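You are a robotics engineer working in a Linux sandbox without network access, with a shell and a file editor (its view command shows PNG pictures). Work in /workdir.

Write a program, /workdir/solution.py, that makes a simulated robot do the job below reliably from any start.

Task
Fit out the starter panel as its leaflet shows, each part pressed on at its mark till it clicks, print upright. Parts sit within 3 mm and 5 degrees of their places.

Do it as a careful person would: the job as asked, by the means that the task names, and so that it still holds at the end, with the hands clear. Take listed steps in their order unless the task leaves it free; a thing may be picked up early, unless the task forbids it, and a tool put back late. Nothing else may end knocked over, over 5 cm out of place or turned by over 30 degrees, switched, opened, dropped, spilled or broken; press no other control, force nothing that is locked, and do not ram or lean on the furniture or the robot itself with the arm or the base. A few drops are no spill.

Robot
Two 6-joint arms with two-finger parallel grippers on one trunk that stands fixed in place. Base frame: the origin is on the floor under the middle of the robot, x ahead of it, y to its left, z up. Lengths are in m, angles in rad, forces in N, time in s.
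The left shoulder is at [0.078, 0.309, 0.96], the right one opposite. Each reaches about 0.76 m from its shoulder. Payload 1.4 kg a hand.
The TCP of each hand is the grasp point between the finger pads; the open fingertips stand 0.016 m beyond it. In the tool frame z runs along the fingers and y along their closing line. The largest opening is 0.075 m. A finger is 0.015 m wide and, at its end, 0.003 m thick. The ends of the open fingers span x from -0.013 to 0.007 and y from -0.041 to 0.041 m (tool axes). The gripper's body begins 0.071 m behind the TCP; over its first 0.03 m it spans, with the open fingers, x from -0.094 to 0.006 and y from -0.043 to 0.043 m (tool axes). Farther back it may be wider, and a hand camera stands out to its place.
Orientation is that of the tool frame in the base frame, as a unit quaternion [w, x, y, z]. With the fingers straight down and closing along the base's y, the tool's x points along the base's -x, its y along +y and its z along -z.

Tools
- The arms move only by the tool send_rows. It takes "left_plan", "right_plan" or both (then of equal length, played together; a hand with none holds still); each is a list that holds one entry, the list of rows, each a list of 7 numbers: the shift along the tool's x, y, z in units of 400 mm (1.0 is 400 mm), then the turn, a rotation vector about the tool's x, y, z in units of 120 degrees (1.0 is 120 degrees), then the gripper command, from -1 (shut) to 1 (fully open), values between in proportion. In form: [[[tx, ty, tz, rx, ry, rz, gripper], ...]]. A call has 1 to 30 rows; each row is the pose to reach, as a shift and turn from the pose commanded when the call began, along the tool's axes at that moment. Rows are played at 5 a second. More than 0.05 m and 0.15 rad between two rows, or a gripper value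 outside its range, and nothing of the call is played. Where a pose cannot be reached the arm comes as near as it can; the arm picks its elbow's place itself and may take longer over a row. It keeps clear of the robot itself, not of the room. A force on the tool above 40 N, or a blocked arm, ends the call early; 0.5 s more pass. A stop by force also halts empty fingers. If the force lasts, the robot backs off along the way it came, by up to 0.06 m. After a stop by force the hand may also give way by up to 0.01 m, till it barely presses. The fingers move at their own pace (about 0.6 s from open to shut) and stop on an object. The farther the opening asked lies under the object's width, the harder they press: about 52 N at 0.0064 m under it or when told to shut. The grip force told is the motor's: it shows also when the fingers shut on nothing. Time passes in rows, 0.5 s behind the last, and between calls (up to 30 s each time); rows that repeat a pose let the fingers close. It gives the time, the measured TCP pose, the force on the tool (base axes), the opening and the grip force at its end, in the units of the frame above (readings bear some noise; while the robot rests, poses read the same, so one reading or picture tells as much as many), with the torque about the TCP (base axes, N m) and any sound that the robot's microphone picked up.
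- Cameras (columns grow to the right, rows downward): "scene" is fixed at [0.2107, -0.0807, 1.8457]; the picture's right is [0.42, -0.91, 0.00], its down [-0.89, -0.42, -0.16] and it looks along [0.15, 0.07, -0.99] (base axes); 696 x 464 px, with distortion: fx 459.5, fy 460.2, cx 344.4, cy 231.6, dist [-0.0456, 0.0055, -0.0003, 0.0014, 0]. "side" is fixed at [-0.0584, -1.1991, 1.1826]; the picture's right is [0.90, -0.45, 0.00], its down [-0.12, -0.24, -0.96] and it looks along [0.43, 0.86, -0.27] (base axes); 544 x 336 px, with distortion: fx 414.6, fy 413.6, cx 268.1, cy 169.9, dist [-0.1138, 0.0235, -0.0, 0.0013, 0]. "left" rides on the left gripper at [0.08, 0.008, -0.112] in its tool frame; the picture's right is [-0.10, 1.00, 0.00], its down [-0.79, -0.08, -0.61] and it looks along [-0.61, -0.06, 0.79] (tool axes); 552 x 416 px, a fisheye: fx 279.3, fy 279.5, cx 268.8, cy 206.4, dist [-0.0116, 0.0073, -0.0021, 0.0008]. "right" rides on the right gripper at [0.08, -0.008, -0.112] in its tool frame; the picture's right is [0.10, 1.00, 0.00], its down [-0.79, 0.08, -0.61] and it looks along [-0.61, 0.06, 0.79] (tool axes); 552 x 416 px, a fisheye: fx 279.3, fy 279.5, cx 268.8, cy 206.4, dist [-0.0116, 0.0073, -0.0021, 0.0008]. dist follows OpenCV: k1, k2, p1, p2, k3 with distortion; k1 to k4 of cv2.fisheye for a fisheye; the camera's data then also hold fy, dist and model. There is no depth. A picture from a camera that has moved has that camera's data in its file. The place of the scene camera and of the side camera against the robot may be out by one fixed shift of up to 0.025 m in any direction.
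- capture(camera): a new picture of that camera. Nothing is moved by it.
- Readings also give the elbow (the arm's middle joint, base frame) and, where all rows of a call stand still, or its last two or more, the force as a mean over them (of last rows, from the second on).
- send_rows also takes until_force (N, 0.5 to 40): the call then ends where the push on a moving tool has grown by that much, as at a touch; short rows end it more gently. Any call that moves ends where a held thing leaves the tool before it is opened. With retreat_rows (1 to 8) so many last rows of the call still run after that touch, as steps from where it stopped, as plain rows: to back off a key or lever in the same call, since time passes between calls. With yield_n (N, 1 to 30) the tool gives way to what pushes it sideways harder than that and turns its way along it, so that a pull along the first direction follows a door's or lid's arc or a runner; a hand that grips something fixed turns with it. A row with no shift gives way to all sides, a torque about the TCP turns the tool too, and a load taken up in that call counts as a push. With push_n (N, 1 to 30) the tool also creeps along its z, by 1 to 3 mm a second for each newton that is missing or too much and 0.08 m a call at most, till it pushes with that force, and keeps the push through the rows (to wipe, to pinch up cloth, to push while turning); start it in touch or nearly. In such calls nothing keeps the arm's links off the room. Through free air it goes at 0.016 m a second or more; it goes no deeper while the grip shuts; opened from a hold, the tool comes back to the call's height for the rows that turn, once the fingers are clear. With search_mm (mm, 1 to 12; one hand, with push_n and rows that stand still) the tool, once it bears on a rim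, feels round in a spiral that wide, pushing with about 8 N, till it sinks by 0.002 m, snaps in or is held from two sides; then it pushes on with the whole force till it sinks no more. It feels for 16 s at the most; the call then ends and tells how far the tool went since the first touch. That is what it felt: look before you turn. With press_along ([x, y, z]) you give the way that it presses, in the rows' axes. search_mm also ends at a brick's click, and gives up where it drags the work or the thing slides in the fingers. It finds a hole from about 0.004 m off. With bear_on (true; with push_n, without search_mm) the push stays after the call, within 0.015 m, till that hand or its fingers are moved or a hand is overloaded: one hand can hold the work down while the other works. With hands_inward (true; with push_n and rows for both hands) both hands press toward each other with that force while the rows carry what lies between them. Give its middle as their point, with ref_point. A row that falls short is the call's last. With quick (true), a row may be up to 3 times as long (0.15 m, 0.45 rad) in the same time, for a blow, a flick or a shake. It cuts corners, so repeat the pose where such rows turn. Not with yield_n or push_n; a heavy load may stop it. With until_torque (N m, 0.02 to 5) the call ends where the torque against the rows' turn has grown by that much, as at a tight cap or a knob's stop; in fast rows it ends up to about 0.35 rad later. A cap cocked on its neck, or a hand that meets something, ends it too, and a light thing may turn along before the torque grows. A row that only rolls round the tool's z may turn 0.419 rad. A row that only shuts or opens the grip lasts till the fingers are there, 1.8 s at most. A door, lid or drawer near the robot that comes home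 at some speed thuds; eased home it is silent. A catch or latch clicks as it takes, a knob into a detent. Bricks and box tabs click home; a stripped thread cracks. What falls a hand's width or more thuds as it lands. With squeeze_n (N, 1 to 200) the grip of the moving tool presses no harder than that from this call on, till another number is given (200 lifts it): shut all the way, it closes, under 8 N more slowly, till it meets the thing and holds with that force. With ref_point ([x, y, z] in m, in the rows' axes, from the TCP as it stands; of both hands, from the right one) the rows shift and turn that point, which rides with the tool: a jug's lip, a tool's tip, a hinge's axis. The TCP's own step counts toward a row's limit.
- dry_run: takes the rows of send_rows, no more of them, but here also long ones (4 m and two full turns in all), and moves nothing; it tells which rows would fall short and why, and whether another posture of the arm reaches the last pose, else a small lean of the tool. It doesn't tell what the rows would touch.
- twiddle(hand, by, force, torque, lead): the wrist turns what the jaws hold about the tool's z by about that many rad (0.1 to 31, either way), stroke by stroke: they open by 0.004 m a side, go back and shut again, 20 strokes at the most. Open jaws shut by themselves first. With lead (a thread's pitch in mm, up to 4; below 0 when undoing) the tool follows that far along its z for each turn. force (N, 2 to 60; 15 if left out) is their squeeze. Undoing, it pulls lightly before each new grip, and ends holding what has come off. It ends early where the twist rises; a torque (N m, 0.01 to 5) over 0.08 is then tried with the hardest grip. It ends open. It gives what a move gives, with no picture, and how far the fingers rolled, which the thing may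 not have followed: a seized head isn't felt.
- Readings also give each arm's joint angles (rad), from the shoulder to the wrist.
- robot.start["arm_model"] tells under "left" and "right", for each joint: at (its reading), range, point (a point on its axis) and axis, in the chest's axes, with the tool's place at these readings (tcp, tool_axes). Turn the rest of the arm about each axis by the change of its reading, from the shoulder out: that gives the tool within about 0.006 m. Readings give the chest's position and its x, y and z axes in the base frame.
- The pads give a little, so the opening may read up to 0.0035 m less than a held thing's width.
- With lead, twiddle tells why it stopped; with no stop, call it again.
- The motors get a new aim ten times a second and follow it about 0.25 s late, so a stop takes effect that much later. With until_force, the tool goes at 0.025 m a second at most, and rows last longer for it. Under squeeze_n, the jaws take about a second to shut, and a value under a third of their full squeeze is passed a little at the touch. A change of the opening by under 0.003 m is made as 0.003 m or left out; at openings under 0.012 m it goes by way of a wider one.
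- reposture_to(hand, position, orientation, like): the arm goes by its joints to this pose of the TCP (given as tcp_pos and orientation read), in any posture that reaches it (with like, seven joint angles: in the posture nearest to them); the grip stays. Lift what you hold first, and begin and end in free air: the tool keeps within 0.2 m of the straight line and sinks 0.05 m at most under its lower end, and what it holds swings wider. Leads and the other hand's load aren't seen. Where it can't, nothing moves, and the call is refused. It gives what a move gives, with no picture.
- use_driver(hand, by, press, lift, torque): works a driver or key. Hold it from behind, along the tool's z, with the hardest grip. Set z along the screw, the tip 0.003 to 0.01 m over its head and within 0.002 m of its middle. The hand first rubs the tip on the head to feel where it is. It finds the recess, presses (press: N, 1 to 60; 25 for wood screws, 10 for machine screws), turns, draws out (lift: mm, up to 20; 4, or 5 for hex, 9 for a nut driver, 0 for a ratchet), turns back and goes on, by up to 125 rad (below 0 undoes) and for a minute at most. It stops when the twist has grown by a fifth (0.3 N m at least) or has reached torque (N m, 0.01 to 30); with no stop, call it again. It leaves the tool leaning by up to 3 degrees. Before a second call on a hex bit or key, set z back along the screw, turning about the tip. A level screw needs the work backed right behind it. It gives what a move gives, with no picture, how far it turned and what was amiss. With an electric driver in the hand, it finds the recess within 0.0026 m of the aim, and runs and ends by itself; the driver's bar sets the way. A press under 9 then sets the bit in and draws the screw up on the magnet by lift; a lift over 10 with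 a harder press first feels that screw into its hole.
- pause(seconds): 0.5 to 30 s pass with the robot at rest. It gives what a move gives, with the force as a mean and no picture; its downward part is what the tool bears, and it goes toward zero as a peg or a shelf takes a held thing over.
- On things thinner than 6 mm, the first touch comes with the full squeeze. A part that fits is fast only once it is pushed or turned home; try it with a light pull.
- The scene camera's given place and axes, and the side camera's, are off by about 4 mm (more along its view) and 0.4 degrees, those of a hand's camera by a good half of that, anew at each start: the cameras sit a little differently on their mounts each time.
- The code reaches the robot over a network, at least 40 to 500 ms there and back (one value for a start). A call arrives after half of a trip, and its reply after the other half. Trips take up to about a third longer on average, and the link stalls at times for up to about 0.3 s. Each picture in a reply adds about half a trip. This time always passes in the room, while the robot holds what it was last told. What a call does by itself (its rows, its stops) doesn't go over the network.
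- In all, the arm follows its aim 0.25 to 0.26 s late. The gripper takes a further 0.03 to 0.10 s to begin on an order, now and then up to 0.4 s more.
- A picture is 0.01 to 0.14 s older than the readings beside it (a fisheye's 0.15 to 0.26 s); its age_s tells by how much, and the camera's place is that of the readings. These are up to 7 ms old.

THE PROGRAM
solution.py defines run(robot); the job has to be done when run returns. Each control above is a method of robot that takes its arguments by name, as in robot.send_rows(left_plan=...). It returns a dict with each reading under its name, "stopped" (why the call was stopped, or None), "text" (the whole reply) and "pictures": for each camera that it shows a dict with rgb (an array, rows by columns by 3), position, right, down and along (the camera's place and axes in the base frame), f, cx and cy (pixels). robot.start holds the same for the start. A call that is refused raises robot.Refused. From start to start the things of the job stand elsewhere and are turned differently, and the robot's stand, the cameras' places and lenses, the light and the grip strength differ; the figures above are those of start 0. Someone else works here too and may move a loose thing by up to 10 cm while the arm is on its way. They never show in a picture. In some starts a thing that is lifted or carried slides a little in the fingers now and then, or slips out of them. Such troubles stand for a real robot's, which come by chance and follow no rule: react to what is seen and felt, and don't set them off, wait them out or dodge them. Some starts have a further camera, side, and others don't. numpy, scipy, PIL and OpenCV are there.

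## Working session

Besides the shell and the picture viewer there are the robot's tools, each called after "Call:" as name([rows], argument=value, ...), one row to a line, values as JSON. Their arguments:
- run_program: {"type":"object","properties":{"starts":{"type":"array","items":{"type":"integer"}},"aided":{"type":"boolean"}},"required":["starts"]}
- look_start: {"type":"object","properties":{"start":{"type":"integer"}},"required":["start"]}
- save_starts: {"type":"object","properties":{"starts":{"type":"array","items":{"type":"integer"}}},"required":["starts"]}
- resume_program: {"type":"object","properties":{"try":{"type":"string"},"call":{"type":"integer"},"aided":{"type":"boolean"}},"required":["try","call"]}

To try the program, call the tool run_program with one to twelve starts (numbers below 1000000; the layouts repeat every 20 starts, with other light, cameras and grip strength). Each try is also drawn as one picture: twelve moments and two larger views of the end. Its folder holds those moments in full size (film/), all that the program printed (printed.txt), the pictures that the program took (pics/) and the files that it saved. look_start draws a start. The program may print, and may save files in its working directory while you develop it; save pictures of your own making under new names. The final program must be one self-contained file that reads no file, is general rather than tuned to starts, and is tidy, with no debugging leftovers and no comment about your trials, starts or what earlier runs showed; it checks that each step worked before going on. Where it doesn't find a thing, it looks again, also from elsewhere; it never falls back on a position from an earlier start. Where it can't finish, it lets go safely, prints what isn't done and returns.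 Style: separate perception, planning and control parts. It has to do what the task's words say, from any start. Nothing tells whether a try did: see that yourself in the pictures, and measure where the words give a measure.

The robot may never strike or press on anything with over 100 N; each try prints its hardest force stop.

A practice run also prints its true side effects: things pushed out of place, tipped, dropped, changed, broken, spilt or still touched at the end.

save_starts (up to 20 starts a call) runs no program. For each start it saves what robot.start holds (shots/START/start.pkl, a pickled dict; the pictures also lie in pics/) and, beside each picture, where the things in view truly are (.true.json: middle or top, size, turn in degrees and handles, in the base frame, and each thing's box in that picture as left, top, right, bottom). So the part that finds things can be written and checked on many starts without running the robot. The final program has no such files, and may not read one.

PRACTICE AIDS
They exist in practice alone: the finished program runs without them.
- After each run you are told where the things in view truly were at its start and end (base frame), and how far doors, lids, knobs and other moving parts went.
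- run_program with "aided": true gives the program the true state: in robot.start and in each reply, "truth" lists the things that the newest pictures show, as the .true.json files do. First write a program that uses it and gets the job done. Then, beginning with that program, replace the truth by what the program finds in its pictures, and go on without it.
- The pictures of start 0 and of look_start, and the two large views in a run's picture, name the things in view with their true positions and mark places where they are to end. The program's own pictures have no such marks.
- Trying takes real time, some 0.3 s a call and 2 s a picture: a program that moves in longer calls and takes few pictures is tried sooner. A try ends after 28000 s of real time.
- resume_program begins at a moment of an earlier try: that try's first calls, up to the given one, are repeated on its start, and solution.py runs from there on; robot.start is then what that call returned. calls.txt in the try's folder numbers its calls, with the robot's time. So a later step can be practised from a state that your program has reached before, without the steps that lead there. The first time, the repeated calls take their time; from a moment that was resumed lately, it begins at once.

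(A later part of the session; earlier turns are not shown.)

```bash
cd /workdir; cat src/k_arm.py
```

```text
# =============================================================================
# Control: one arm, steered by its joints
# =============================================================================

class Setback(Exception):
    """A step went wrong in a way that a fresh look and another attempt may mend."""


class Lag:
    """How far ahead of the soft, sticky joints their aims have to be; learnt from moves through free air.

    The unknowns, six of each: the joints' friction, their droop, and an offset of the commanded pose."""

    FRICTION = np.array([3.5, 5.5, 7, 9.5, 10.5, 11]) * 0.001
    SIGMA = np.r_[0.3 * FRICTION, [0.003] * 6, [0.7 * MM] * 3, [0.002] * 3]
    FRICTION_BY_LOAD = np.array([0.1, 0.125, 0.1, 0.08, 0.11, 0.1])
    DROOP_BY_WEIGHT = np.array([0, 0.03, 0, 0, 0.06, 0])

    def __init__(self, kinematics):
        self.kinematics = kinematics
        self.values, self.covariance = np.r_[self.FRICTION, np.zeros(12)], np.diag(self.SIGMA ** 2)

    def _slopes(self, q, direction):
        return np.c_[np.diag(direction), np.eye(6), np.linalg.pinv(self.kinematics.jacobian(q, PAD))]

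    def lead(self, q, direction, torques):
        """For joints to move in these directions (0: to rest easy) while they put these torques on a load."""
        weight = self.kinematics.weight_torques(q)
        effort = torques - self.DROOP_BY_WEIGHT * weight + direction * self.FRICTION_BY_LOAD * np.abs(weight - torques)
        return self._slopes(q, direction) @ self.values + effort / JOINT_STIFFNESS

    def learn(self, q, direction, surprise):
        slopes, surprise = self._slopes(q, direction)[direction != 0], surprise[direction != 0]
        noise = (slopes[:, 12:] * self.SIGMA[12:] ** 2) @ slopes[:, 12:].T + 0.0015 ** 2 * np.eye(len(slopes))
        self.covariance += np.diag((0.07 * self.SIGMA) ** 2)
        spread = slopes @ self.covariance @ slopes.T
        misfit = surprise @ np.linalg.solve(spread + noise, surprise)
        gain = self.covariance @ slopes.T @ np.linalg.inv(spread + noise * max(misfit / 12, 1) ** 2)
        self.values += gain @ surprise
        self.covariance -= gain @ slopes @ self.covariance


class Arm:
    """Sends rows that make the joints follow given angles."""

    REST = np.zeros(6)

    def __init__(self, robot, hand):
        self.robot, self.hand = robot, hand
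        self.kinematics = Kinematics(hand)
        self.lag, self.calibration, self.correction = Lag(self.kinematics), None, pose()
        self.q, self.drift, self.torques = np.zeros((3, 6))
        self.aim, self.opening, self.burden, self.clicked = None, FULL_GAP, 0.0, False
        self.read(robot.start)

    def read(self, reply):
        """Take in a reply.  The joints read in coarse steps; the places of the tool and the elbow refine them."""
        w, *xyz = reply[self.hand + "_orientation"]
        self.told = pose(Rotation.from_quat([*xyz, w]).as_matrix(), reply[self.hand + "_tcp_pos"])
        q = self.kinematics.refine(np.delete(reply[self.hand + "_joint angles"], 2), self.told[:3, 3], reply[self.hand + "_elbow"])
        self.drift = np.clip(self.drift + (q - self.q) / 0.002, -1, 1)
        self.q, self.gap = q, reply[self.hand + "_finger_gap"]
        for sound in re.findall("snap|click|pop", str(reply.get("heard"))):
            self.clicked = sound != "pop"

    @property
    def tool(self):
        """The tool's pose in the world, as corrected by the last picture."""
        return self.correction @ self.calibration.tool(self.q, self.drift, self.torques)

    @property
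    def centred(self):
        """The readings with each joint in the middle of its play."""
        return self.q - self._play(self.q, self.drift)

    def joints(self, tool):
        return self.calibration.joints(inverse(self.correction) @ tool)

    def jacobian(self, point):
        return self.calibration.jacobian(self.q, point)

    def _play(self, q, direction):
        return self.calibration.true_angles(q) - self.calibration.true_angles(q, direction) if self.calibration else 0

    def _aim(self, q, direction):
        lifting = self.burden * self.kinematics.jacobian(q, PAD)[2]
        return q + self._play(q, direction) + self.lag.lead(q, direction, self.torques + lifting)

    def _resume(self):
        """Command the pose that the arm has, so that rows count from a known pose again."""
        self.aim, T = self.q, self.kinematics.forward(self.q)
        x, y, z, w = Rotation.from_matrix(T[:3, :3]).as_quat().tolist()
        with contextlib.suppress(self.robot.Refused):
            self.read(self.robot.reposture_to(hand=self.hand, position=T[:3, 3].tolist(), orientation=[w, x, y, z],
                                              like=np.insert(self.q, 2, 0).tolist()))

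    def _send(self, aims, pace=1.0):
        """Lead the joints' aims through these angles, at that share of the top speed."""
        if self.aim is None:
            self._resume()
        steps, last = [], self.aim
        for aim in np.clip(aims, JOINT_LOW + 0.003, JOINT_HIGH - 0.003):
            poses = self.kinematics.forward(np.linspace(last, aim, 9))
            moves = np.linalg.inv(poses[:-1]) @ poses[1:]
            size = max(np.linalg.norm(moves[:, :3, 3], axis=1).max() / 0.046,
                       np.linalg.norm(rotvec(moves[:, :3, :3]), axis=1).max() / 0.135)
            steps += list(np.linspace(last, aim, int(8 * size / pace) + 2)[1:])
            last = aim
        for first in range(0, len(steps), 20):
            chunk = steps[first:first + 20]
            moves = inverse(self.kinematics.forward(self.aim)) @ self.kinematics.forward(chunk)
            rows = np.c_[moves[:, :3, 3] / 0.4, rotvec(moves[:, :3, :3]) / np.radians(120),
                         np.full(len(chunk), np.clip(2 * self.opening / FULL_GAP - 1, -1, 1))]
            try:
                reply = self.robot.send_rows(**{self.hand + "_plan": [rows.tolist()]})
            except self.robot.Refused as refusal:
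                raise Setback(f"the {self.hand} arm refused a move: {refusal}") from None
            self.read(reply)
            self.aim = chunk[-1]
            if reply["stopped"] or any("out of reach" in key for key in reply):
                self.aim, self.torques = None, self.REST
                raise Setback(f"the {self.hand} arm fell short: {reply['stopped'] or 'out of reach'}")

    def follow(self, waypoints, pace=1.0):
        """Move through free air along these readings."""
        self.torques = self.REST
        aims, last = [], self.centred
        for q in waypoints:
            travel = q - last
            direction = np.clip(travel / 0.004, -1, 1)
            under_way = last + travel * min(0.03 / (np.abs(travel).max() + 1e-9), 0.3)
            aims += [self._aim(under_way, direction), self._aim(q, direction)]
            last = q
        self._send(aims + aims[-1:] * 2, pace)
        note(follow=(self.hand, last - travel, last, self.aim, self.q))
        note("f%.1f" % (apart(self.kinematics.forward(last), self.kinematics.forward(self.centred))[0] * 1000), end=" ")
        if np.abs(travel).max() > 0.2:
            self.lag.learn(last, direction * (np.abs(travel) > 0.015), last - self.centred)

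    def _step(self, step, urge=0.0, pace=1.0):
        """Move some joints a little, with an extra urge against sticking, while the others rest."""
        before = self.centred
        self._send([self._aim(before + step + urge * np.sign(step), np.sign(step))] * 2, pace)
        note(nudge=(self.hand, before, before + step, self.aim, self.centred))
        return (self.centred - before) * np.sign(step) < 0.4 * np.abs(step)

    def steer(self, tool, tolerance, point=PAD, weights=PLAIN_WEIGHTS):
        """Go slowly to a nearby pose, till a point of the tool frame misses its place by a weighted twist this small."""
        q, urge = self.joints(tool), np.zeros(6)
        if self.torques.any() or np.linalg.norm(PLAIN_WEIGHTS @ self.jacobian(point) @ (q - self.centred)) > 6 * MM:
            self.follow([q], 0.35)
        for _ in range(6):
            jacobian = weights @ self.jacobian(point)
            error = jacobian @ (q - self.centred)
            step = plan_nudge(jacobian, error)
            note("%.1f" % (np.linalg.norm(error) * 1000), end=" ")
            if np.linalg.norm(error) < tolerance or not step.any() or urge.max() > 0.007:
                break
            urge += 0.0025 * self._step(step, urge)
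        if np.linalg.norm(jacobian @ (q - self.centred)) > 5 * MM:
            raise Setback(f"something is in the way of the {self.hand} hand")

    def lower(self, point, height):
        """Lower a point of the tool frame by the shoulder alone, so that its way there is certain."""
        step = SHOULDER * max(height / -self.jacobian(point)[2, 1], LEAST_STEPS[1])
        if self._step(step).any():
            self._step(step, 0.005)

    def stir(self, point, offset):
        """Urge a point of the tool frame round a place beside it in a widening spiral, so lightly that anything stops it."""
        spiral = np.r_[np.linspace(0, 1, 37), 0.6, 0.2, 0] * np.exp(6j * np.pi * np.minimum(np.arange(40) / 36, 1))
        jacobian = self.jacobian(point)[:2]
        compliance = jacobian * LIGHT_JOINTS / JOINT_STIFFNESS
        forces = 1.3 * np.c_[spiral.real, spiral.imag] + np.clip(np.linalg.solve(compliance @ jacobian.T, offset), -1, 1)
        steps = forces @ compliance
        self._send([self._aim(self.centred + step, np.sign(change)) for step, change in zip(steps, np.diff(steps, axis=0, prepend=0))])

    def press(self, point, force):
        """Bear on what a point of the tool frame rests on with this force (world axes).  The shoulder takes up the arm's give."""
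        jacobian = self.jacobian(point)
        before = self.calibration.true_angles(self.q, self.drift, self.torques)
        self.torques = force @ jacobian[:3]
        give = jacobian[2] @ (self.calibration.true_angles(self.q, self.drift, self.torques) - before)
        self._step(SHOULDER * (max(give, 0) / -jacobian[2, 1] + 0.002), pace=0.3)

    def relax(self):
        self.torques = self.REST
        self._step(self.REST, pace=0.3)

    def grip(self, opening):
        if self.torques.any():
            self.relax()
        self.opening = opening
        self._send([self._aim(self.centred, self.REST)] * 5)
```

```bash
cd /workdir; cat src/l_skills.py
```

```text
# =============================================================================
# Control: looking, picking, setting down and pressing on
# =============================================================================

EMPTY_GAP = 3 * MM
DITHERS = np.array([(0, 0, 0), (-1, 0.4, 0), (1, -0.4, 0), (-0.5, -0.7, 0), (0.5, 0.7, 0)]) * MM


class Workcell:
    """Both arms and the scene.  One arm works at a time, while the other is parked."""

    def __init__(self, robot):
        self.robot, self.scene = robot, Scene()
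        self.arms = {hand: Arm(robot, hand) for hand in HANDS}
        self.arm = self.arms["left"]
        self.load = self.hold = None
        self.suspects = []

    @property
    def foot(self):
        """The held part's origin in the tool frame."""
        return inverse(self.hold.grasp)[:3, 3]

    @property
    def calibrations(self):
        return {hand: arm.calibration for hand, arm in self.arms.items()}

    def planner(self):
        """A planner for the part in the hand."""
        return Planner(self.calibrations, self.scene.obstacles(self.load), self.load, self.hold)

    # ---- getting about

    def space(self, arm, wary=False):
        """What an arm has to keep clear of; `wary` adds all places where an unseen part may be."""
        return Space(arm.calibration, self.scene.obstacles(self.load) + [UNSURVEYED] * wary)

    def use(self, hand):
        if self.arm is not self.arms[hand]:
            self.park()
            self.arm = self.arms[hand]
            self.arm.aim = None
        return self.arm

    def park(self):
        if np.abs(self.arm.q - PARKED).max() > 0.1:
            self.travel(PARKED)

    def travel(self, q, wary=False):
        arm = self.arm
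        load = Body(self.load.shape, inverse(self.hold.grasp)) if self.load else None
        way = self.space(arm, wary).route(arm.q, q, max(arm.gap, arm.opening), load)
        if way is None:
            raise Setback(f"the {arm.hand} arm has no free way")
        arm.correction = pose()
        arm.follow(way, 0.7 if load else 1.0)

    def back_off(self):
        """Raise the hand a little, as far as the arm's reach and the robot's own body let it."""
        arm = self.arm
        q = np.array([arm.joints(shift(share * HOVER * way_out(arm.tool)) @ arm.tool) for share in (1, 0.7, 0.4)])
        free = (joint_slack(q) > 0) & (self.space(arm).spheres(q, arm.gap)[2] > -5 * MM)
        if free.any():
            arm.follow([q[free.argmax()]], 0.35)

    # ---- looking

    def look(self):
        """A picture from the working hand, placed in the world."""
        arm, calibration = self.arm, self.arm.calibration
        arm.correction = pose()
        view = View(self.robot.capture(camera=arm.hand)["pictures"][arm.hand], arm.tool @ calibration.mount)
        view.block_hand(arm.tool, arm.gap)
        self.place_load()
        note(before=view.T)
        fit = self.scene.register(view, 2 * calibration.doubt(arm.q))
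        if fit:
            calibration.learn(arm.q, arm.drift, view.T, fit.information)
        arm.correction = view.T @ inverse(calibration.mount) @ inverse(arm.tool)
        self.place_load()
        note(look=(self, view))
        return view

    def place_load(self):
        if self.load:
            self.load.T = self.arm.tool @ inverse(self.hold.grasp)

    def allow_shift(self, distance):
        for calibration in self.calibrations.values():
            calibration.loosen(distance)

    def look_at(self, point, distance, merit):
        """Look at a point from the viewpoint that a function of the readings and lines of sight rates best."""
        for extra in (0, 0.04, 0.08):
            q, sights = self.space(self.arm, True).viewpoints(np.array(point), distance + extra)
            if len(q):
                self.arm.opening = FULL_GAP
                self.travel(q[merit(q, sights).argmax()], True)
                return [self.look()]
        return []

    def find_panel(self):
        """Park both arms and place the panel roughly, by the fixed camera."""
        mounts = {hand: inverse(arm.told) @ camera_pose(self.robot.start["pictures"][hand]) for hand, arm in self.arms.items()}
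        for hand in HANDS:
            self.use(hand).follow([PARKED])
        picture = self.robot.capture(camera="scene")["pictures"]["scene"]
        base = inverse(pose(about(Z, -90), (0.45, 0, 0.74)))
        for search in ((0.25, np.arange(-0.1, 0.11, 0.05), range(-30, 31, 5), 12 * MM),
                       (0.03, np.arange(-0.04, 0.041, 0.01), range(-3, 4))):
            base = inverse(search_panel(View(picture, base @ camera_pose(picture)), *search)[1]) @ base
        for hand, arm in self.arms.items():
            arm.calibration = Calibration(arm.kinematics, base, mounts[hand])

    def calibrate(self, hand):
        """Look at the panel in postures as unlike each other as may be."""
        arm, postures, views = self.use(hand), [], []

        def merit(q, sights):
            novelty = [np.linalg.norm((q - other) * (1, 1, 1, 1, 1, 0.6), axis=1) for other in postures]
            return -4 * sights[:, 2] + (np.min(novelty, 0) if postures else -0.3 * np.abs(q[:, 5]))

        for x, y, distance in ((0, 0, 0.36), (0.03, 0, 0.33)) + ((0.05, -0.03, 0.3),) * 3 + ((0.1, 0, 0.3),):
            views += self.look_at((arm.kinematics.sign * x, y, 0), distance, merit)
            postures.append(arm.q)
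        return views

    def scan(self, hand, spots, distance=0.29):
        """Look down on each of these spots."""
        arm = self.use(hand)

        def merit(q, sights):
            return -6 * sights[:, 2] - 0.3 * np.abs(q - arm.q).max(1) - 0.5 * np.abs(arm.calibration.tool(q)[:, 0, 0])

        return [view for x, y in spots for view in self.look_at((x, y, 0), distance, merit)]

    def scan_side(self, hand):
        spots = [(0.18, 0.16), (0.19, 0.02), (0.19, -0.13), (0.29, -0.07), (0.29, 0.08), (0.38, 0.14), (0.39, 0), (0.38, -0.14)]
        return self.scan(hand, np.array(spots) * (self.arms[hand].kinematics.sign, 1))

    def start_up(self):
        """Find the panel, learn the arms' errors, and find the parts and the leaflet."""
        self.find_panel()
        views = []
        for hand, calibration in self.calibrations.items():
            own = self.calibrate(hand) + self.scan_side(hand)
            calibration.fingertips = find_fingertips(own, calibration.mount)
            calibration.solve()
            views += own
        self.scene.revise(views, WHOLE_TABLE)
        self.scene.leaflet = find_leaflet(views)

    def search(self, point):
        """Look anew at the surroundings of a point, and at the whole table if a part stays missing."""
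        note("  SEARCH", point * 1000, [k.name for k in self.scene.missing])
        ring = np.array([(0, 0), (0.06, 0.06), (0.06, -0.06), (-0.06, -0.06), (-0.06, 0.06)])
        hand = self.arm.hand if abs(point[0]) < 0.08 else HANDS[int(point[0] > 0)]
        views = self.scan(hand, point[:2] + ring, 0.27)
        self.scene.revise(views, point[:2] + np.outer(SIDES, (0.18, 0.18)), True)
        if self.scene.missing:
            views += self.scan(hand, 1.3 * ring + (0, -0.03)) + self.scan_side(hand) + self.scan_side(HANDS[hand == HANDS[0]])
            self.scene.revise(views, WHOLE_TABLE, True)

    def watch_load(self):
        """Look how the part lies in the hand, and where that is."""
        view = self.look()
        if self.arm.gap < EMPTY_GAP or not self.scene.track_load(view, self.arm.tool, self.load):
            raise Setback(f"the {self.load.kind.name} doesn't show in the hand as it was taken")
        self.hold = self.hold._replace(grasp=inverse(self.load.T) @ self.arm.tool)
        note(held_T=self.load.T)
        return view

    def miss(self, T):
        """By what twist, about its own origin and in the world's axes, the held part misses a pose."""
        self.place_load()
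        return to_twist(shift(-T[:3, 3]) @ self.load.T @ pose(T[:3, :3].T))

    # ---- handling

    def check_pick(self, part, hold):
        """Look whether a part, and those round it, are still where a hold can take it."""
        view, scene = self.look(), self.scene
        if not scene.confirm([view], part) and scene.shown(view, part) > 0.3:
            raise Setback(f"the {part.kind.name} isn't where it was")
        if not Planner(self.calibrations, scene.obstacles(part), part).allows(hold):
            raise Setback(f"the {part.kind.name} can't be taken that way after all")
        strays = [other for other in scene.strays(view, part.middle) if other not in self.suspects]
        if strays:
            self.suspects += strays
            raise Setback(f"the {strays[0].kind.name} near the {part.kind.name} isn't where it was")

    def grasp(self, part, hold):
        """From above, bring the fingers round a part, clear of its shoulders till the last, and shut them."""
        arm = self.arm
        arm.steer(approach(part, hold, 14 * MM, SHOULDER_ROOM), 3 * MM)
        self.check_pick(part, hold)
        arm.steer(part.T @ hold.reach, 1.8 * MM)
        slide = to_twist(inverse(part.T @ hold.reach @ shift(PAD)) @ arm.tool @ shift(PAD)) * (1, 0, 1, 0, 1, 0)
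        arm.grip(0)
        note("   gap %.1f of %.1f" % (arm.gap * 1000, hold.width * 1000))
        if abs(arm.gap - hold.width) > 4 * MM:
            raise Setback(f"the fingers didn't shut on the {part.kind.name} as they should")
        self.load, self.hold = part, hold._replace(grasp=hold.grasp @ shift(PAD) @ from_twist(slide) @ shift(-PAD))
        arm.burden, arm.clicked = part.kind.weight, False

    def pick(self, part, hold):
        arm = self.use(hold.hand)
        arm.opening = hold.opening
        self.travel(arm.calibration.joints(approach(part, hold, HOVER, SHOULDER_ROOM)))
        self.check_pick(part, hold)
        try:
            self.grasp(part, hold)
        except Setback:
            part.fumbled.append(hold.reach)
            arm.grip(hold.opening)
            raise
        finally:
            self.back_off()
        self.watch_load()

    def bring(self, T, tolerance, weights=PLAIN_WEIGHTS, rounds=1):
        """Steer the held part to a nearby pose, and look whether it is there."""
        for _ in range(rounds):
            self.arm.steer(T @ self.hold.grasp, 0.8 * tolerance, self.foot, weights)
            self.look()
            note("   at", self.miss(T) * 1000, "%.1f" % (np.linalg.norm(weights @ self.miss(T)) * 1000), held_T=self.load.T)
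            if np.linalg.norm(weights @ self.miss(T)) < tolerance:
                break

    def let_go(self):
        self.arm.burden = 0.0
        self.arm.grip(self.arm.gap + JAW_ROOM)
        self.load.seated, self.load, self.hold = self.arm.clicked, None, None
        self.back_off()

    def set_down(self, T):
        arm, part = self.arm, self.load
        self.travel(arm.calibration.joints(shift(HOVER * Z) @ T @ self.hold.grasp))
        with contextlib.suppress(Setback):
            self.bring(shift(7 * MM * Z) @ T, 3 * MM, rounds=2)
        arm.lower(self.foot, part.corners[:, 2].min() - BOARD_Z)
        arm.press(self.foot, -3 * Z)
        self.place_load()
        self.let_go()
        if not self.scene.confirm([self.look()], part):
            raise Setback(f"the {part.kind.name} didn't stay as it was set down")

    def enter(self, goal, rim, leeway):
        """Line the held part up just over the rim of its seat, lower it, and feel for the place where it catches."""
        jacobian, size = self.arm.jacobian(self.foot), self.load.shape.size
        slant = 2.5 * MM * jacobian[:3, 1] / jacobian[2, 1]
        slant[0] = max(slant[0], 0.2 * MM - leeway)
        weights = sliding_weights(jacobian, 0.25, (0.02, 0.04, max(0.025, size[0] / 2)))
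        self.bring(shift(rim * Z + slant) @ goal, 0.75 * MM, weights, rounds=3)
        self.arm.lower(self.foot, self.miss(goal)[2] - rim + 3.5 * MM)
        note("   low", self.miss(goal) * 1000)
        self.arm.stir(self.foot, -self.miss(goal)[:2])

    def press_home(self, seat):
        """Press harder and harder, leaning a little towards the middle of the seat, till the part clicks or strays."""
        lean = np.clip(-1500 * self.miss(seat)[:2], -2, 2)
        for force in np.linspace(12, HARDEST_PRESS, 4):
            note("   F%.0f" % force, self.miss(seat) * 1000)
            if self.arm.clicked or np.abs(self.miss(seat)[:2]).max() > 4.5 * MM:
                break
            self.arm.press(self.foot, np.r_[lean, -force])

    def press_on(self, step, seat):
        arm, part = self.arm, self.load
        over = shift(10 * MM * X + HOVER * Z) @ seat
        self.travel(arm.calibration.joints(over @ self.hold.grasp))
        for dither in DITHERS:
            view = self.watch_load()
            if not self.planner().can_press(seat):
                raise Setback(f"the {part.kind.name} has slid in the fingers")
            for base in self.scene.fitted:
                if step.base and base.kind is step.base.kind:
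                    self.scene.confirm([view], base, 0.3)
            goal, leeway = plan_seat(self.scene, step, seat)
            note("   goal", to_twist(inverse(seat) @ goal) * 1000, "leeway %.1f" % (leeway * 1000), goal=(goal, step.rim))
            self.bring(shift(4 * MM * X + (step.rim + 8 * MM) * Z) @ goal, 3 * MM)
            self.enter(shift(dither) @ goal, step.rim, leeway)
            self.press_home(goal if step.base else seat)
            if arm.clicked:
                break
            arm.follow([arm.joints(over @ self.hold.grasp)], 0.35)
            if arm.clicked:
                break
        else:
            raise Setback(f"the {part.kind.name} didn't click")
        note("   click at", arm.torques @ np.linalg.pinv(arm.jacobian(self.foot)[:3]))
        part.T = goal
        self.let_go()
        if not part.seated:
            raise Setback(f"the {part.kind.name} came off again")
        self.scene.confirm([self.look()], part)
        note("   SEATED", part.kind.name, to_twist(shift(-seat[:3, 3]) @ part.T @ pose(seat[:3, :3].T)) * 1000)

    def carry_out(self, move, step):
        """Pick a part up and take it where it goes best as it really lies in the hand."""
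        self.allow_shift(0.7 * MM)
        self.pick(move.part, move.hold)
        due = move.part.kind is step.kind and move.part.print_known
        move = self.planner().towards(step.seat) if due else self.planner().aside()
        note("   then", move.pressing, "%.1f" % move.cost, move.destination[:3, 3] * 1000, "z", (move.destination @ self.hold.grasp)[:3, 2])
        if np.isinf(move.cost):
            raise Setback(f"the {move.part.kind.name} lies badly in the hand")
        if move.pressing:
            self.press_on(step, move.destination)
        else:
            self.set_down(move.destination)

    def free_hand(self):
        """Let go of a part that has clicked, set any other down, or look for it if the hand has lost it."""
        if not self.load:
            return
        self.arm.grip(0)
        if self.arm.clicked:
            self.let_go()
        elif self.arm.gap < EMPTY_GAP:
            self.scene.parts.remove(self.load)
            self.load, self.hold, self.arm.burden = None, None, 0.0
            self.back_off()
            self.search(self.arm.tool[:3, 3])
        else:
            self.back_off()
            with contextlib.suppress(Setback):
                self.watch_load()
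            self.set_down(self.planner().aside().destination)


# =============================================================================
# The job
# =============================================================================

def do_step(cell, step, attempts=12):
    """Fit one part of the leaflet; tells whether it is on."""
    scene, before = cell.scene, len(cell.scene.fitted)
    spared, doubtful = [], None
    for _ in range(attempts):
        move = None
        try:
            cell.free_hand()
            if len(scene.fitted) > before:
                break
            if doubtful is not None or not any(part.kind is step.kind for part in scene.loose):
                cell.search(np.zeros(3) if doubtful is None else doubtful)
                doubtful = None
            if not any(part.kind is step.kind for part in scene.loose):
                break
            move = plan_step(cell.calibrations, scene, step, spared)
            if move is None:
                break
            note(move=(step, move))
            spared.append(move.part)
            cell.carry_out(move, step)
        except Setback as setback:
            print(f"Fitting the {step.kind.name}: {setback}.")
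            note("  SETBACK", setback, setback=1)
            cell.allow_shift(3 * MM)
            if move and not cell.load:
                doubtful = move.part.middle
    return len(scene.fitted) > before


def run(robot):
    cell = Workcell(robot)
    cell.start_up()
    for step in STEPS:
        if not do_step(cell, step):
            break
    cell.park()
```

```bash
cd /workdir; cat src/g_finding.py src/g_scene.py
```

```text
# =============================================================================
# Perception: finding the loose parts
# =============================================================================

def tone(rgb):
    """Brightness, warmth and greenness, on a logarithmic scale."""
    return np.log(rgb + np.float32(15)) @ np.float32([[1 / 3, 1, -0.5], [1 / 3, 0, 1], [1 / 3, -1, -0.5]])


def likeness(tones, paints):
    """How well (0 to 1) tones pass for these paints, in light or shade."""
    due = tone(PAINT_RGB[paints]).astype(np.float32)
    error = tones - due
    leeway = 0.11 + 0.25 * np.hypot(due[..., 1], due[..., 2])
    return np.exp(-0.5 * ((error[..., 0] / 0.42) ** 2 + (error[..., 1] ** 2 + 3 * error[..., 2] ** 2) / leeway ** 2))


def colour_cast(view, bodies):
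    """What the light and the camera add to a view's tones, judged by the board and the table round it."""
    pixels = np.argwhere(view.usable[::12, ::12])[:, ::-1] * 12
    rays = view.rays(pixels)
    depth, paints, _ = cast(bodies, view.eye, rays)
    near = BOARD.distance(view.eye + np.minimum(depth, 9)[:, None] * rays) < 0.05
    keep = near & np.isin(paints, [PAINT["wood"], PAINT["table"]])
    if keep.sum() < 10:
        return np.zeros(3, np.float32)
    return np.median(tone(lookup(view.rgb, pixels[keep])) - tone(PAINT_RGB[paints[keep]]), 0).astype(np.float32)


def vantage(view, points):
    """How good a view is of these points: near, and from above."""
    offsets = view.eye - points
    return np.maximum(offsets[..., 2], 0) ** 4 / (offsets ** 2).sum(-1) ** 3


def ground_height(points):
    """The height of the board or the table under points, rounded off at the board's edge."""
    outside = (np.abs(points - BOARD.middle) - BOARD.shape.size / 2)[..., :2].max(-1)
    return np.interp(outside, (-0.01, 0.03), (BOARD_Z, TABLE_Z))


class Sweep:
    """The level edges and the tones that several views agree on, at each point of a block over the ground."""

    CELL, BORDER, DIRECTIONS = 3 * MM, 34, 12

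    def __init__(self, views, low, high, taken, height=0.085):
        x, y = (np.arange(a, b, self.CELL) for a, b in zip(low[:2], high[:2]))
        self.ground = np.dstack(np.meshgrid(x, y, [0.0]))
        self.ground[..., 2] = ground_height(self.ground)
        self.layers = np.zeros((int(height / self.CELL) + 1, len(y), len(x), 6), np.float32)
        for view in views:
            self._add(view)
        self.layers[..., :5] /= self.layers[..., 5:] + 0.3
        self.maps, self.taken = {}, taken

    def _add(self, view):
        left, top, width, height = cv2.boundingRect(((vantage(view, self.ground) > 1.5) & view.sees(self.ground)).astype(np.uint8))
        if min(width, height) < 8:
            return
        window = np.s_[top:top + height, left:left + width]
        tones = tone(view.rgb) - view.cast
        usable = cv2.erode(view.usable, np.ones((5, 5)))
        for index, layer in enumerate(self.layers):
            points = self.ground[window] + index * self.CELL * Z
            pixels = view.project(points).astype(np.float32)
            flat = cv2.remap(tones, cv2.resize(pixels, None, fx=2, fy=2), None, cv2.INTER_LINEAR)
            dx, dy = (cv2.Sobel(flat, -1, k, 1 - k, scale=0.25) for k in (1, 0))
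            xx, yy, xy = (cv2.GaussianBlur(cv2.resize(product @ np.float32([1, 1, 2]), (width, height)), (3, 3), 0.55)
                          for product in (dx * dx, dy * dy, dx * dy))
            energy = xx + yy + 0.02
            values = np.dstack([(yy - xx) / energy, -2 * xy / energy, cv2.resize(flat, (width, height)), np.ones_like(xx)])
            layer[window] += values * (vantage(view, points) * lookup(usable, pixels))[..., None]

    def _map(self, level, feature):
        """How plainly (0 to 255) one level shows an edge in some direction or, for higher numbers, a paint."""
        if (level, feature) not in self.maps:
            layer = self.layers[min(level, len(self.layers) - 1)]
            if feature < self.DIRECTIONS:
                angle = 2 * np.pi * feature / self.DIRECTIONS
                values = np.clip(layer[..., 0] * np.cos(angle) + layer[..., 1] * np.sin(angle), 0, 1)
            else:
                values = likeness(layer[..., 2:5] * (1 + 0.3 / (layer[..., 5:] + 1e-6)), feature - self.DIRECTIONS)
            self.maps[level, feature] = np.pad((255 * values).astype(np.uint8), self.BORDER)
        return self.maps[level, feature]

    def _mean(self, points, features):
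        rows, columns = self.ground.shape[:2]
        total = np.zeros((rows, columns), np.uint16)
        cells = (points / self.CELL).round().astype(int) + (self.BORDER, self.BORDER, 0)
        for (x, y, level), feature in zip(cells.tolist(), features.tolist()):
            total += self._map(level, feature)[y:y + rows, x:x + columns]
        return total * np.float32(1 / 255 / len(points))

    @staticmethod
    def _top_view(body):
        """The edges (points, headings) and the faces (points, paints) that a body shows from above."""
        shape, R = body.shape, body.T[:3, :3]
        up = np.tile(R[2], (len(shape.edge_points), 1))
        tangents = shape.edge_tangents @ R.T
        free = [np.isinf(shape.cast(shape.edge_points + np.array([x, y, 5]) @ R * 0.2 * MM, up, True)[0])
                for x in SIDES for y in SIDES]
        edges = np.flatnonzero(np.all(free, 0) & (np.abs(tangents[:, 2]) < 0.75))
        spots = np.random.default_rng(0).uniform(body.corners.min(0) + 2 * MM, body.corners.max(0) - 2 * MM, (80, 3))
        rays = unit(spots - 10 * Z)
        depth, paints, _ = cast([body], 10 * Z, rays)
        faces = np.flatnonzero((paints >= 0) & (paints != PAINT["unknown"]))[:24]
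        edges = edges[::len(edges) // 56 + 1]
        return (apply(body.T, shape.edge_points[edges]), np.arctan2(tangents[edges, 1], tangents[edges, 0]),
                10 * Z + depth[faces, None] * rays[faces], paints[faces])

    def candidates(self, shape, attitude, count, lift=0.0):
        """The likeliest poses, with their scores, of a shape that rests in this attitude, at any heading."""
        body = Body(shape, pose(attitude, -attitude @ shape.middle))
        body.T[2, 3] += lift - body.corners[:, 2].min()
        edges, headings, faces, paints = self._top_view(body)
        yaws = np.linspace(0, 360, 4 * int(0.8 * np.hypot(*edges.T[:2]).max() / self.CELL + 2), endpoint=False)
        scores = []
        for yaw in yaws:
            R = about(Z, yaw)
            directions = ((headings + np.radians(yaw)) / np.pi * self.DIRECTIONS).round().astype(int) % self.DIRECTIONS
            scores.append(self._mean(edges @ R.T, directions) * np.sqrt(self._mean(faces @ R.T, paints + self.DIRECTIONS)))
        free = room(self.ground[..., None, :] + body.middle, 0, self.taken) > min(shape.size.min() / 2, 0.012) - 2 * MM
        scores, found = np.array(scores) * free, []
        for _ in range(count):
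            index, row, column = np.unravel_index(scores.argmax(), scores.shape)
            found.append((scores[index, row, column], pose(about(Z, yaws[index]), self.ground[row, column]) @ body.T))
            alike = np.abs((yaws - yaws[index] + 180) % 360 - 180) < 40
            scores[alike, max(row - 6, 0):row + 7, max(column - 6, 0):column + 7] = 0
        return found


def best_views(views, body, count):
    merit = [vantage(view, body.middle) * view.sees(body.corners).mean() ** 3 for view in views]
    return [views[index] for index in np.argsort(merit)[::-1][:count] if merit[index] > 0.15 * max(merit)]


def pixels_on(view, body, count):
    """A grid of about so many usable pixels, over the body's place in a view."""
    corners = view.project(body.corners)
    u, v = (np.linspace(a, b, int(count ** 0.5)) for a, b in zip(corners.min(0), corners.max(0)))
    pixels = np.dstack(np.meshgrid(u, v)).reshape(-1, 2)
    return pixels[lookup(view.usable, pixels) > 0]


def paint_match(views, body, others):
    """How well (0 to 1) the views show a body's paints where they are due."""
    scores = [[0.0]]
    for view in views:
        pixels = pixels_on(view, body, 300)
        if len(pixels):
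            _, paints, owner = cast([body] + others, view.eye, view.rays(pixels))
            mine = (owner == 0) & (paints != PAINT["unknown"])
            scores.append(likeness(tone(lookup(view.rgb, pixels[mine])) - view.cast, paints[mine]))
    return np.concatenate(scores).mean()


def facing_evidence(views, part, others):
    """Above zero where the views show the part as posed rather than turned half round."""
    evidence = 0.0
    for view in views:
        pixels = pixels_on(view, part, 9000)
        if len(pixels) < 100:
            continue
        rays = view.rays(pixels)
        posed, turned = (cast([Body(part.kind.printed, T)] + others, view.eye, rays)[1]
                         for T in (part.T, part.T @ HALF_TURN))
        differ = (posed != turned) & (np.minimum(posed, turned) >= 0)
        area = len(np.unique(pixels[differ].round(), axis=0))
        if area < 20:
            continue
        seen = tone(cv2.remap(view.rgb, pixels[None, differ].astype(np.float32), None, cv2.INTER_LINEAR)[0]) - view.cast
        misfits = []
        for paints in (posed[differ], turned[differ]):
            error = seen - tone(PAINT_RGB[paints])
            misfits.append(error[:, 0].var() + (error[:, 1:] ** 2 @ (1, 3)).mean() + 0.01)
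        evidence += np.log(misfits[1] / misfits[0]) * min(area / 150, 1)
    return evidence


def orient(views, part, others):
    """Turn a part's pose half round if that is how the views show it."""
    if not part.kind.symmetric:
        part.facing += facing_evidence(views, part, others)
        if part.facing < 0:
            part.T, part.facing = part.T @ HALF_TURN, -part.facing


def nearby(body, others, reach=0.1):
    return [other for other in others if other is not body and other.distance(body.middle) < body.shape.radius + reach]


def overlap(body, others):
    """How deep a body lies in the others; below zero, how far it is from them."""
    points = apply(body.T, np.vstack([body.shape.edge_points, 0.7 * body.shape.edge_points + 0.3 * body.shape.middle]))
    return -min([other.distance(points).min() for other in nearby(body, others, 0.02)] + [0.02])


def lay_flat(part):
    """Make a part that nearly lies flat on the board or the table do so; tells whether it does."""
    attitude = max(ATTITUDES, key=lambda attitude: attitude[2] @ part.T[2, :3])
    tilt = np.cross(part.T[:3, :3] @ attitude[2], Z)
    T = shift(part.middle) @ pose(turn(tilt)) @ shift(-part.middle) @ part.T
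    drop = min(np.array([BOARD_Z, TABLE_Z]) - apply(T, part.shape.corners)[:, 2].min(), key=abs)
    flat = np.linalg.norm(tilt) * part.shape.radius < 3.5 * MM and abs(drop) < 3 * MM
    if flat:
        part.T = shift(drop * Z) @ T
    return flat


def verify(views, part, others, doubt=1.0, by_paint=0.5):
    """Fit a part that is about right to its best views; gives how well (0 to 1) they bear it out."""
    views, others = best_views(views, part, 4), nearby(part, others)
    for scale in (doubt, 0.4):
        height, tilt = (0.7 * MM, 0.02) if part.seated or lay_flat(part) else (3 * MM, 0.1)
        fit = Fit(views, [part], others, shift(part.middle), scale * np.array([2 * MM, 2 * MM, height, tilt, tilt, 0.07]))
        part.T = fit.G @ part.T
        if fit.match < 0.3:
            break
    afloat = max(abs(overlap(part, others)) - 2.5 * MM, 0) * (not part.seated)
    return fit.match * paint_match(views, part, others) ** by_paint * np.exp(-afloat / (10 * MM))


def find_parts(views, kinds, known, low, high, attitudes, lifts=(0.0,), least=0.36):
    """Search a stretch of the table for one part of each listed kind, beside the bodies already known."""
    sweep = Sweep(views, low, high, [body for body in known if body not in (BOARD, TABLE)], 0.085 + max(lifts))
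    trials = []
    for kind in dict.fromkeys(kinds):
        count = 2 * kinds.count(kind) + 3
        candidates = [candidate for attitude in attitudes(kind) for lift in lifts
                      for candidate in sweep.candidates(kind.shape, attitude, count, lift)]
        for _, T in sorted(candidates, key=lambda candidate: -candidate[0])[:count + len(candidates) // 12]:
            part = Part(kind, T)
            trials.append((verify(views, part, known), part))
    found = []
    for merit, part in sorted(trials, key=lambda trial: -trial[0]):
        wanted = sum(other.kind is part.kind for other in found) < kinds.count(part.kind)
        if merit > least and wanted and max(overlap(part, found), overlap(part, known) - 2 * MM) < 3 * MM:
            found.append(part)
    for part in found:
        orient(best_views(views, part, 6), part, nearby(part, known + found))
        verify(views, part, known + found, 0.4)
    return found


def usual_attitudes(kind):
    """Standing, and lying on a side."""
    return [np.eye(3), about(Y, 90), about(Y, -90)][:1 if kind is COVER else 2 if kind.symmetric else 3] + (
        [about(X, 90)] if kind is RELAY else [])


def find_leaflet(views):
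    guesses = [Body(LEAFLET, pose(about(X, -30), (x, y, TABLE_Z + 6 * MM)))
               for x in (-0.12, -0.06, 0, 0.06, 0.12) for y in (0.18, 0.23, 0.28)]
    views = sorted(views, key=lambda view: -view.sees(apply(guesses[7].T, LEAFLET.edge_points)).mean())[:8]
    best = (0.5, None)
    for body in guesses:
        for scale in (1, 0.3):
            fit = Fit(views, [body], [TABLE], shift(body.T[:3, 3]), scale * np.array([0.02, 0.015, 0.002, 0.01, 0.005, 0.08]))
            body.T = fit.G @ body.T
        if fit.match > best[0]:
            best = (fit.match, body)
    return best[1]


# =============================================================================
# Perception: what is known to be where
# =============================================================================

WHOLE_TABLE = np.array([(-0.53, -0.27), (0.53, 0.29)])
UNSURVEYED = Body(Shape([box("unknown", 1100, 560, (-17, 85))], spacing=1), pose())
LEAFLET_ROOM = Body(Shape([box("unknown", 700, (0, 250), (-30, 310))], spacing=1), pose(about(X, -30), (0, 0.13, 0)))


class Scene:
    """The parts and the leaflet, as the pictures so far show them."""

    KNOCK = np.diag([6 * MM] * 3 + [0.012] * 3) ** 2

    def __init__(self):
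        self.parts, self.leaflet = [], None

    @property
    def loose(self):
        return [part for part in self.parts if not part.seated]

    @property
    def fitted(self):
        return [part for part in self.parts if part.seated]

    @property
    def missing(self):
        """One kind for each part whose place isn't known."""
        wanted = collections.Counter(step.kind for step in STEPS)
        return list((wanted - collections.Counter(part.kind for part in self.parts)).elements())

    def obstacles(self, *without):
        return [PANEL, self.leaflet or LEAFLET_ROOM] + [part for part in self.parts if part not in without]

    def backdrop(self, *without):
        return [PANEL, BOARD, TABLE] + [part for part in self.parts if part not in without]

    def register(self, view, doubt):
        """Correct a view's pose by the panel and the board in it; gives the fit if it holds."""
        for covariance, least in ((doubt, 0.42), (doubt + self.KNOCK, 0.5)):
            fit = Fit([view], [PANEL, BOARD], [TABLE] + self.parts, view.T, covariance)
            view.match = fit.match
            if fit.match > least:
                view.T = inverse(fit.G) @ view.T
                break
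        else:
            fit = None
        view.cast = colour_cast(view, self.backdrop())
        return fit

    def confirm(self, views, part, doubt=1.0):
        """Whether views show a part about where it is thought to be; if so, its pose is brought up to date.
        Its paint counts for little, since the hand may shade it."""
        trial, farther = copy.copy(part), copy.copy(part)
        merit = verify(views, trial, self.backdrop(part), doubt, 0.15)
        if merit < 0.62 and not part.seated:
            other = verify(views, farther, self.backdrop(part), 3 * doubt, 0.15) - 0.06
            merit, trial = (other, farther) if other > merit else (merit, trial)
        note("      confirm", part.kind.name, "%.2f" % merit, "moved %.1f %.1f" % tuple(np.array(apart(part.T @ shift(part.shape.middle), trial.T @ shift(part.shape.middle))) * (1000, 1)))
        if merit > 0.4:
            part.T = trial.T
            orient(best_views(views, part, 6), part, nearby(part, self.backdrop()))
        return merit > 0.4

    def shown(self, view, part):
        """The share of a part that lies in a view and isn't behind other things."""
        rays = unit(0.7 * part.corners + 0.3 * part.middle - view.eye)
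        return (view.sees(part.corners) & (cast([part] + self.backdrop(part), view.eye, rays, True)[2] == 0)).mean()

    def plain_in(self, view, part):
        """Whether a view is near enough to a part, and free enough of other things, to tell if it is there."""
        return vantage(view, part.middle) > 4 and self.shown(view, part) > 0.8

    def strays(self, view, point):
        """The loose parts near a point that a view ought to show and doesn't."""
        return [part for part in self.loose if part.distance(point) < 0.18 and self.plain_in(view, part)
                and verify([view], copy.copy(part), self.backdrop(part), 1.0, 0.15) < 0.27]

    def track_load(self, view, tool, part):
        """Fit a held part, which may have slid between the pads, most likely downwards; tells whether it shows there."""
        others, pad = nearby(part, self.backdrop()), tool @ shift(PAD)
        ways = np.pad([np.cross(LINE_OF_SIGHT, Y), LINE_OF_SIGHT, tool[2, :3] * (1, 0, 1)], ((0, 0), (0, 3))).T * MM
        fits = [Fit([view], [part], others, pad, (ways * np.square(slides)) @ ways.T + np.diag([0, 0.6 * MM, 0, 0.012, swing, 0.012]) ** 2)
                for *slides, swing in ((1.4, 0.5, 0, 0.035), (1.4, 0.5, 6, 0.08), (8, 4, 6, 0.25))]
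        fit = max(fits, key=lambda fit: fit.match - 0.04 * fits.index(fit))
        note("      load", ["%.2f" % f.match for f in fits], fit.twist * 1000)
        if fit.match > 0.3:
            part.T = fit.G @ part.T
        return fit.match > 0.3

    def revise(self, views, area, anyhow=False):
        """Forget the loose parts that new views don't bear out, and search an area for the missing ones:
        as parts are laid out or, with `anyhow`, as they may have fallen."""
        for part in self.loose:
            if sum(self.plain_in(view, part) for view in views) >= 2 and not self.confirm(views, part):
                self.parts.remove(part)
        if self.missing:
            self.parts += find_parts(views, self.missing, self.backdrop(), *area, usual_attitudes)
        if self.missing and anyhow:
            self.parts += find_parts(views, self.missing, self.backdrop(), *area, lambda kind: ATTITUDES, (0, 0.008, 0.015, 0.038))
```

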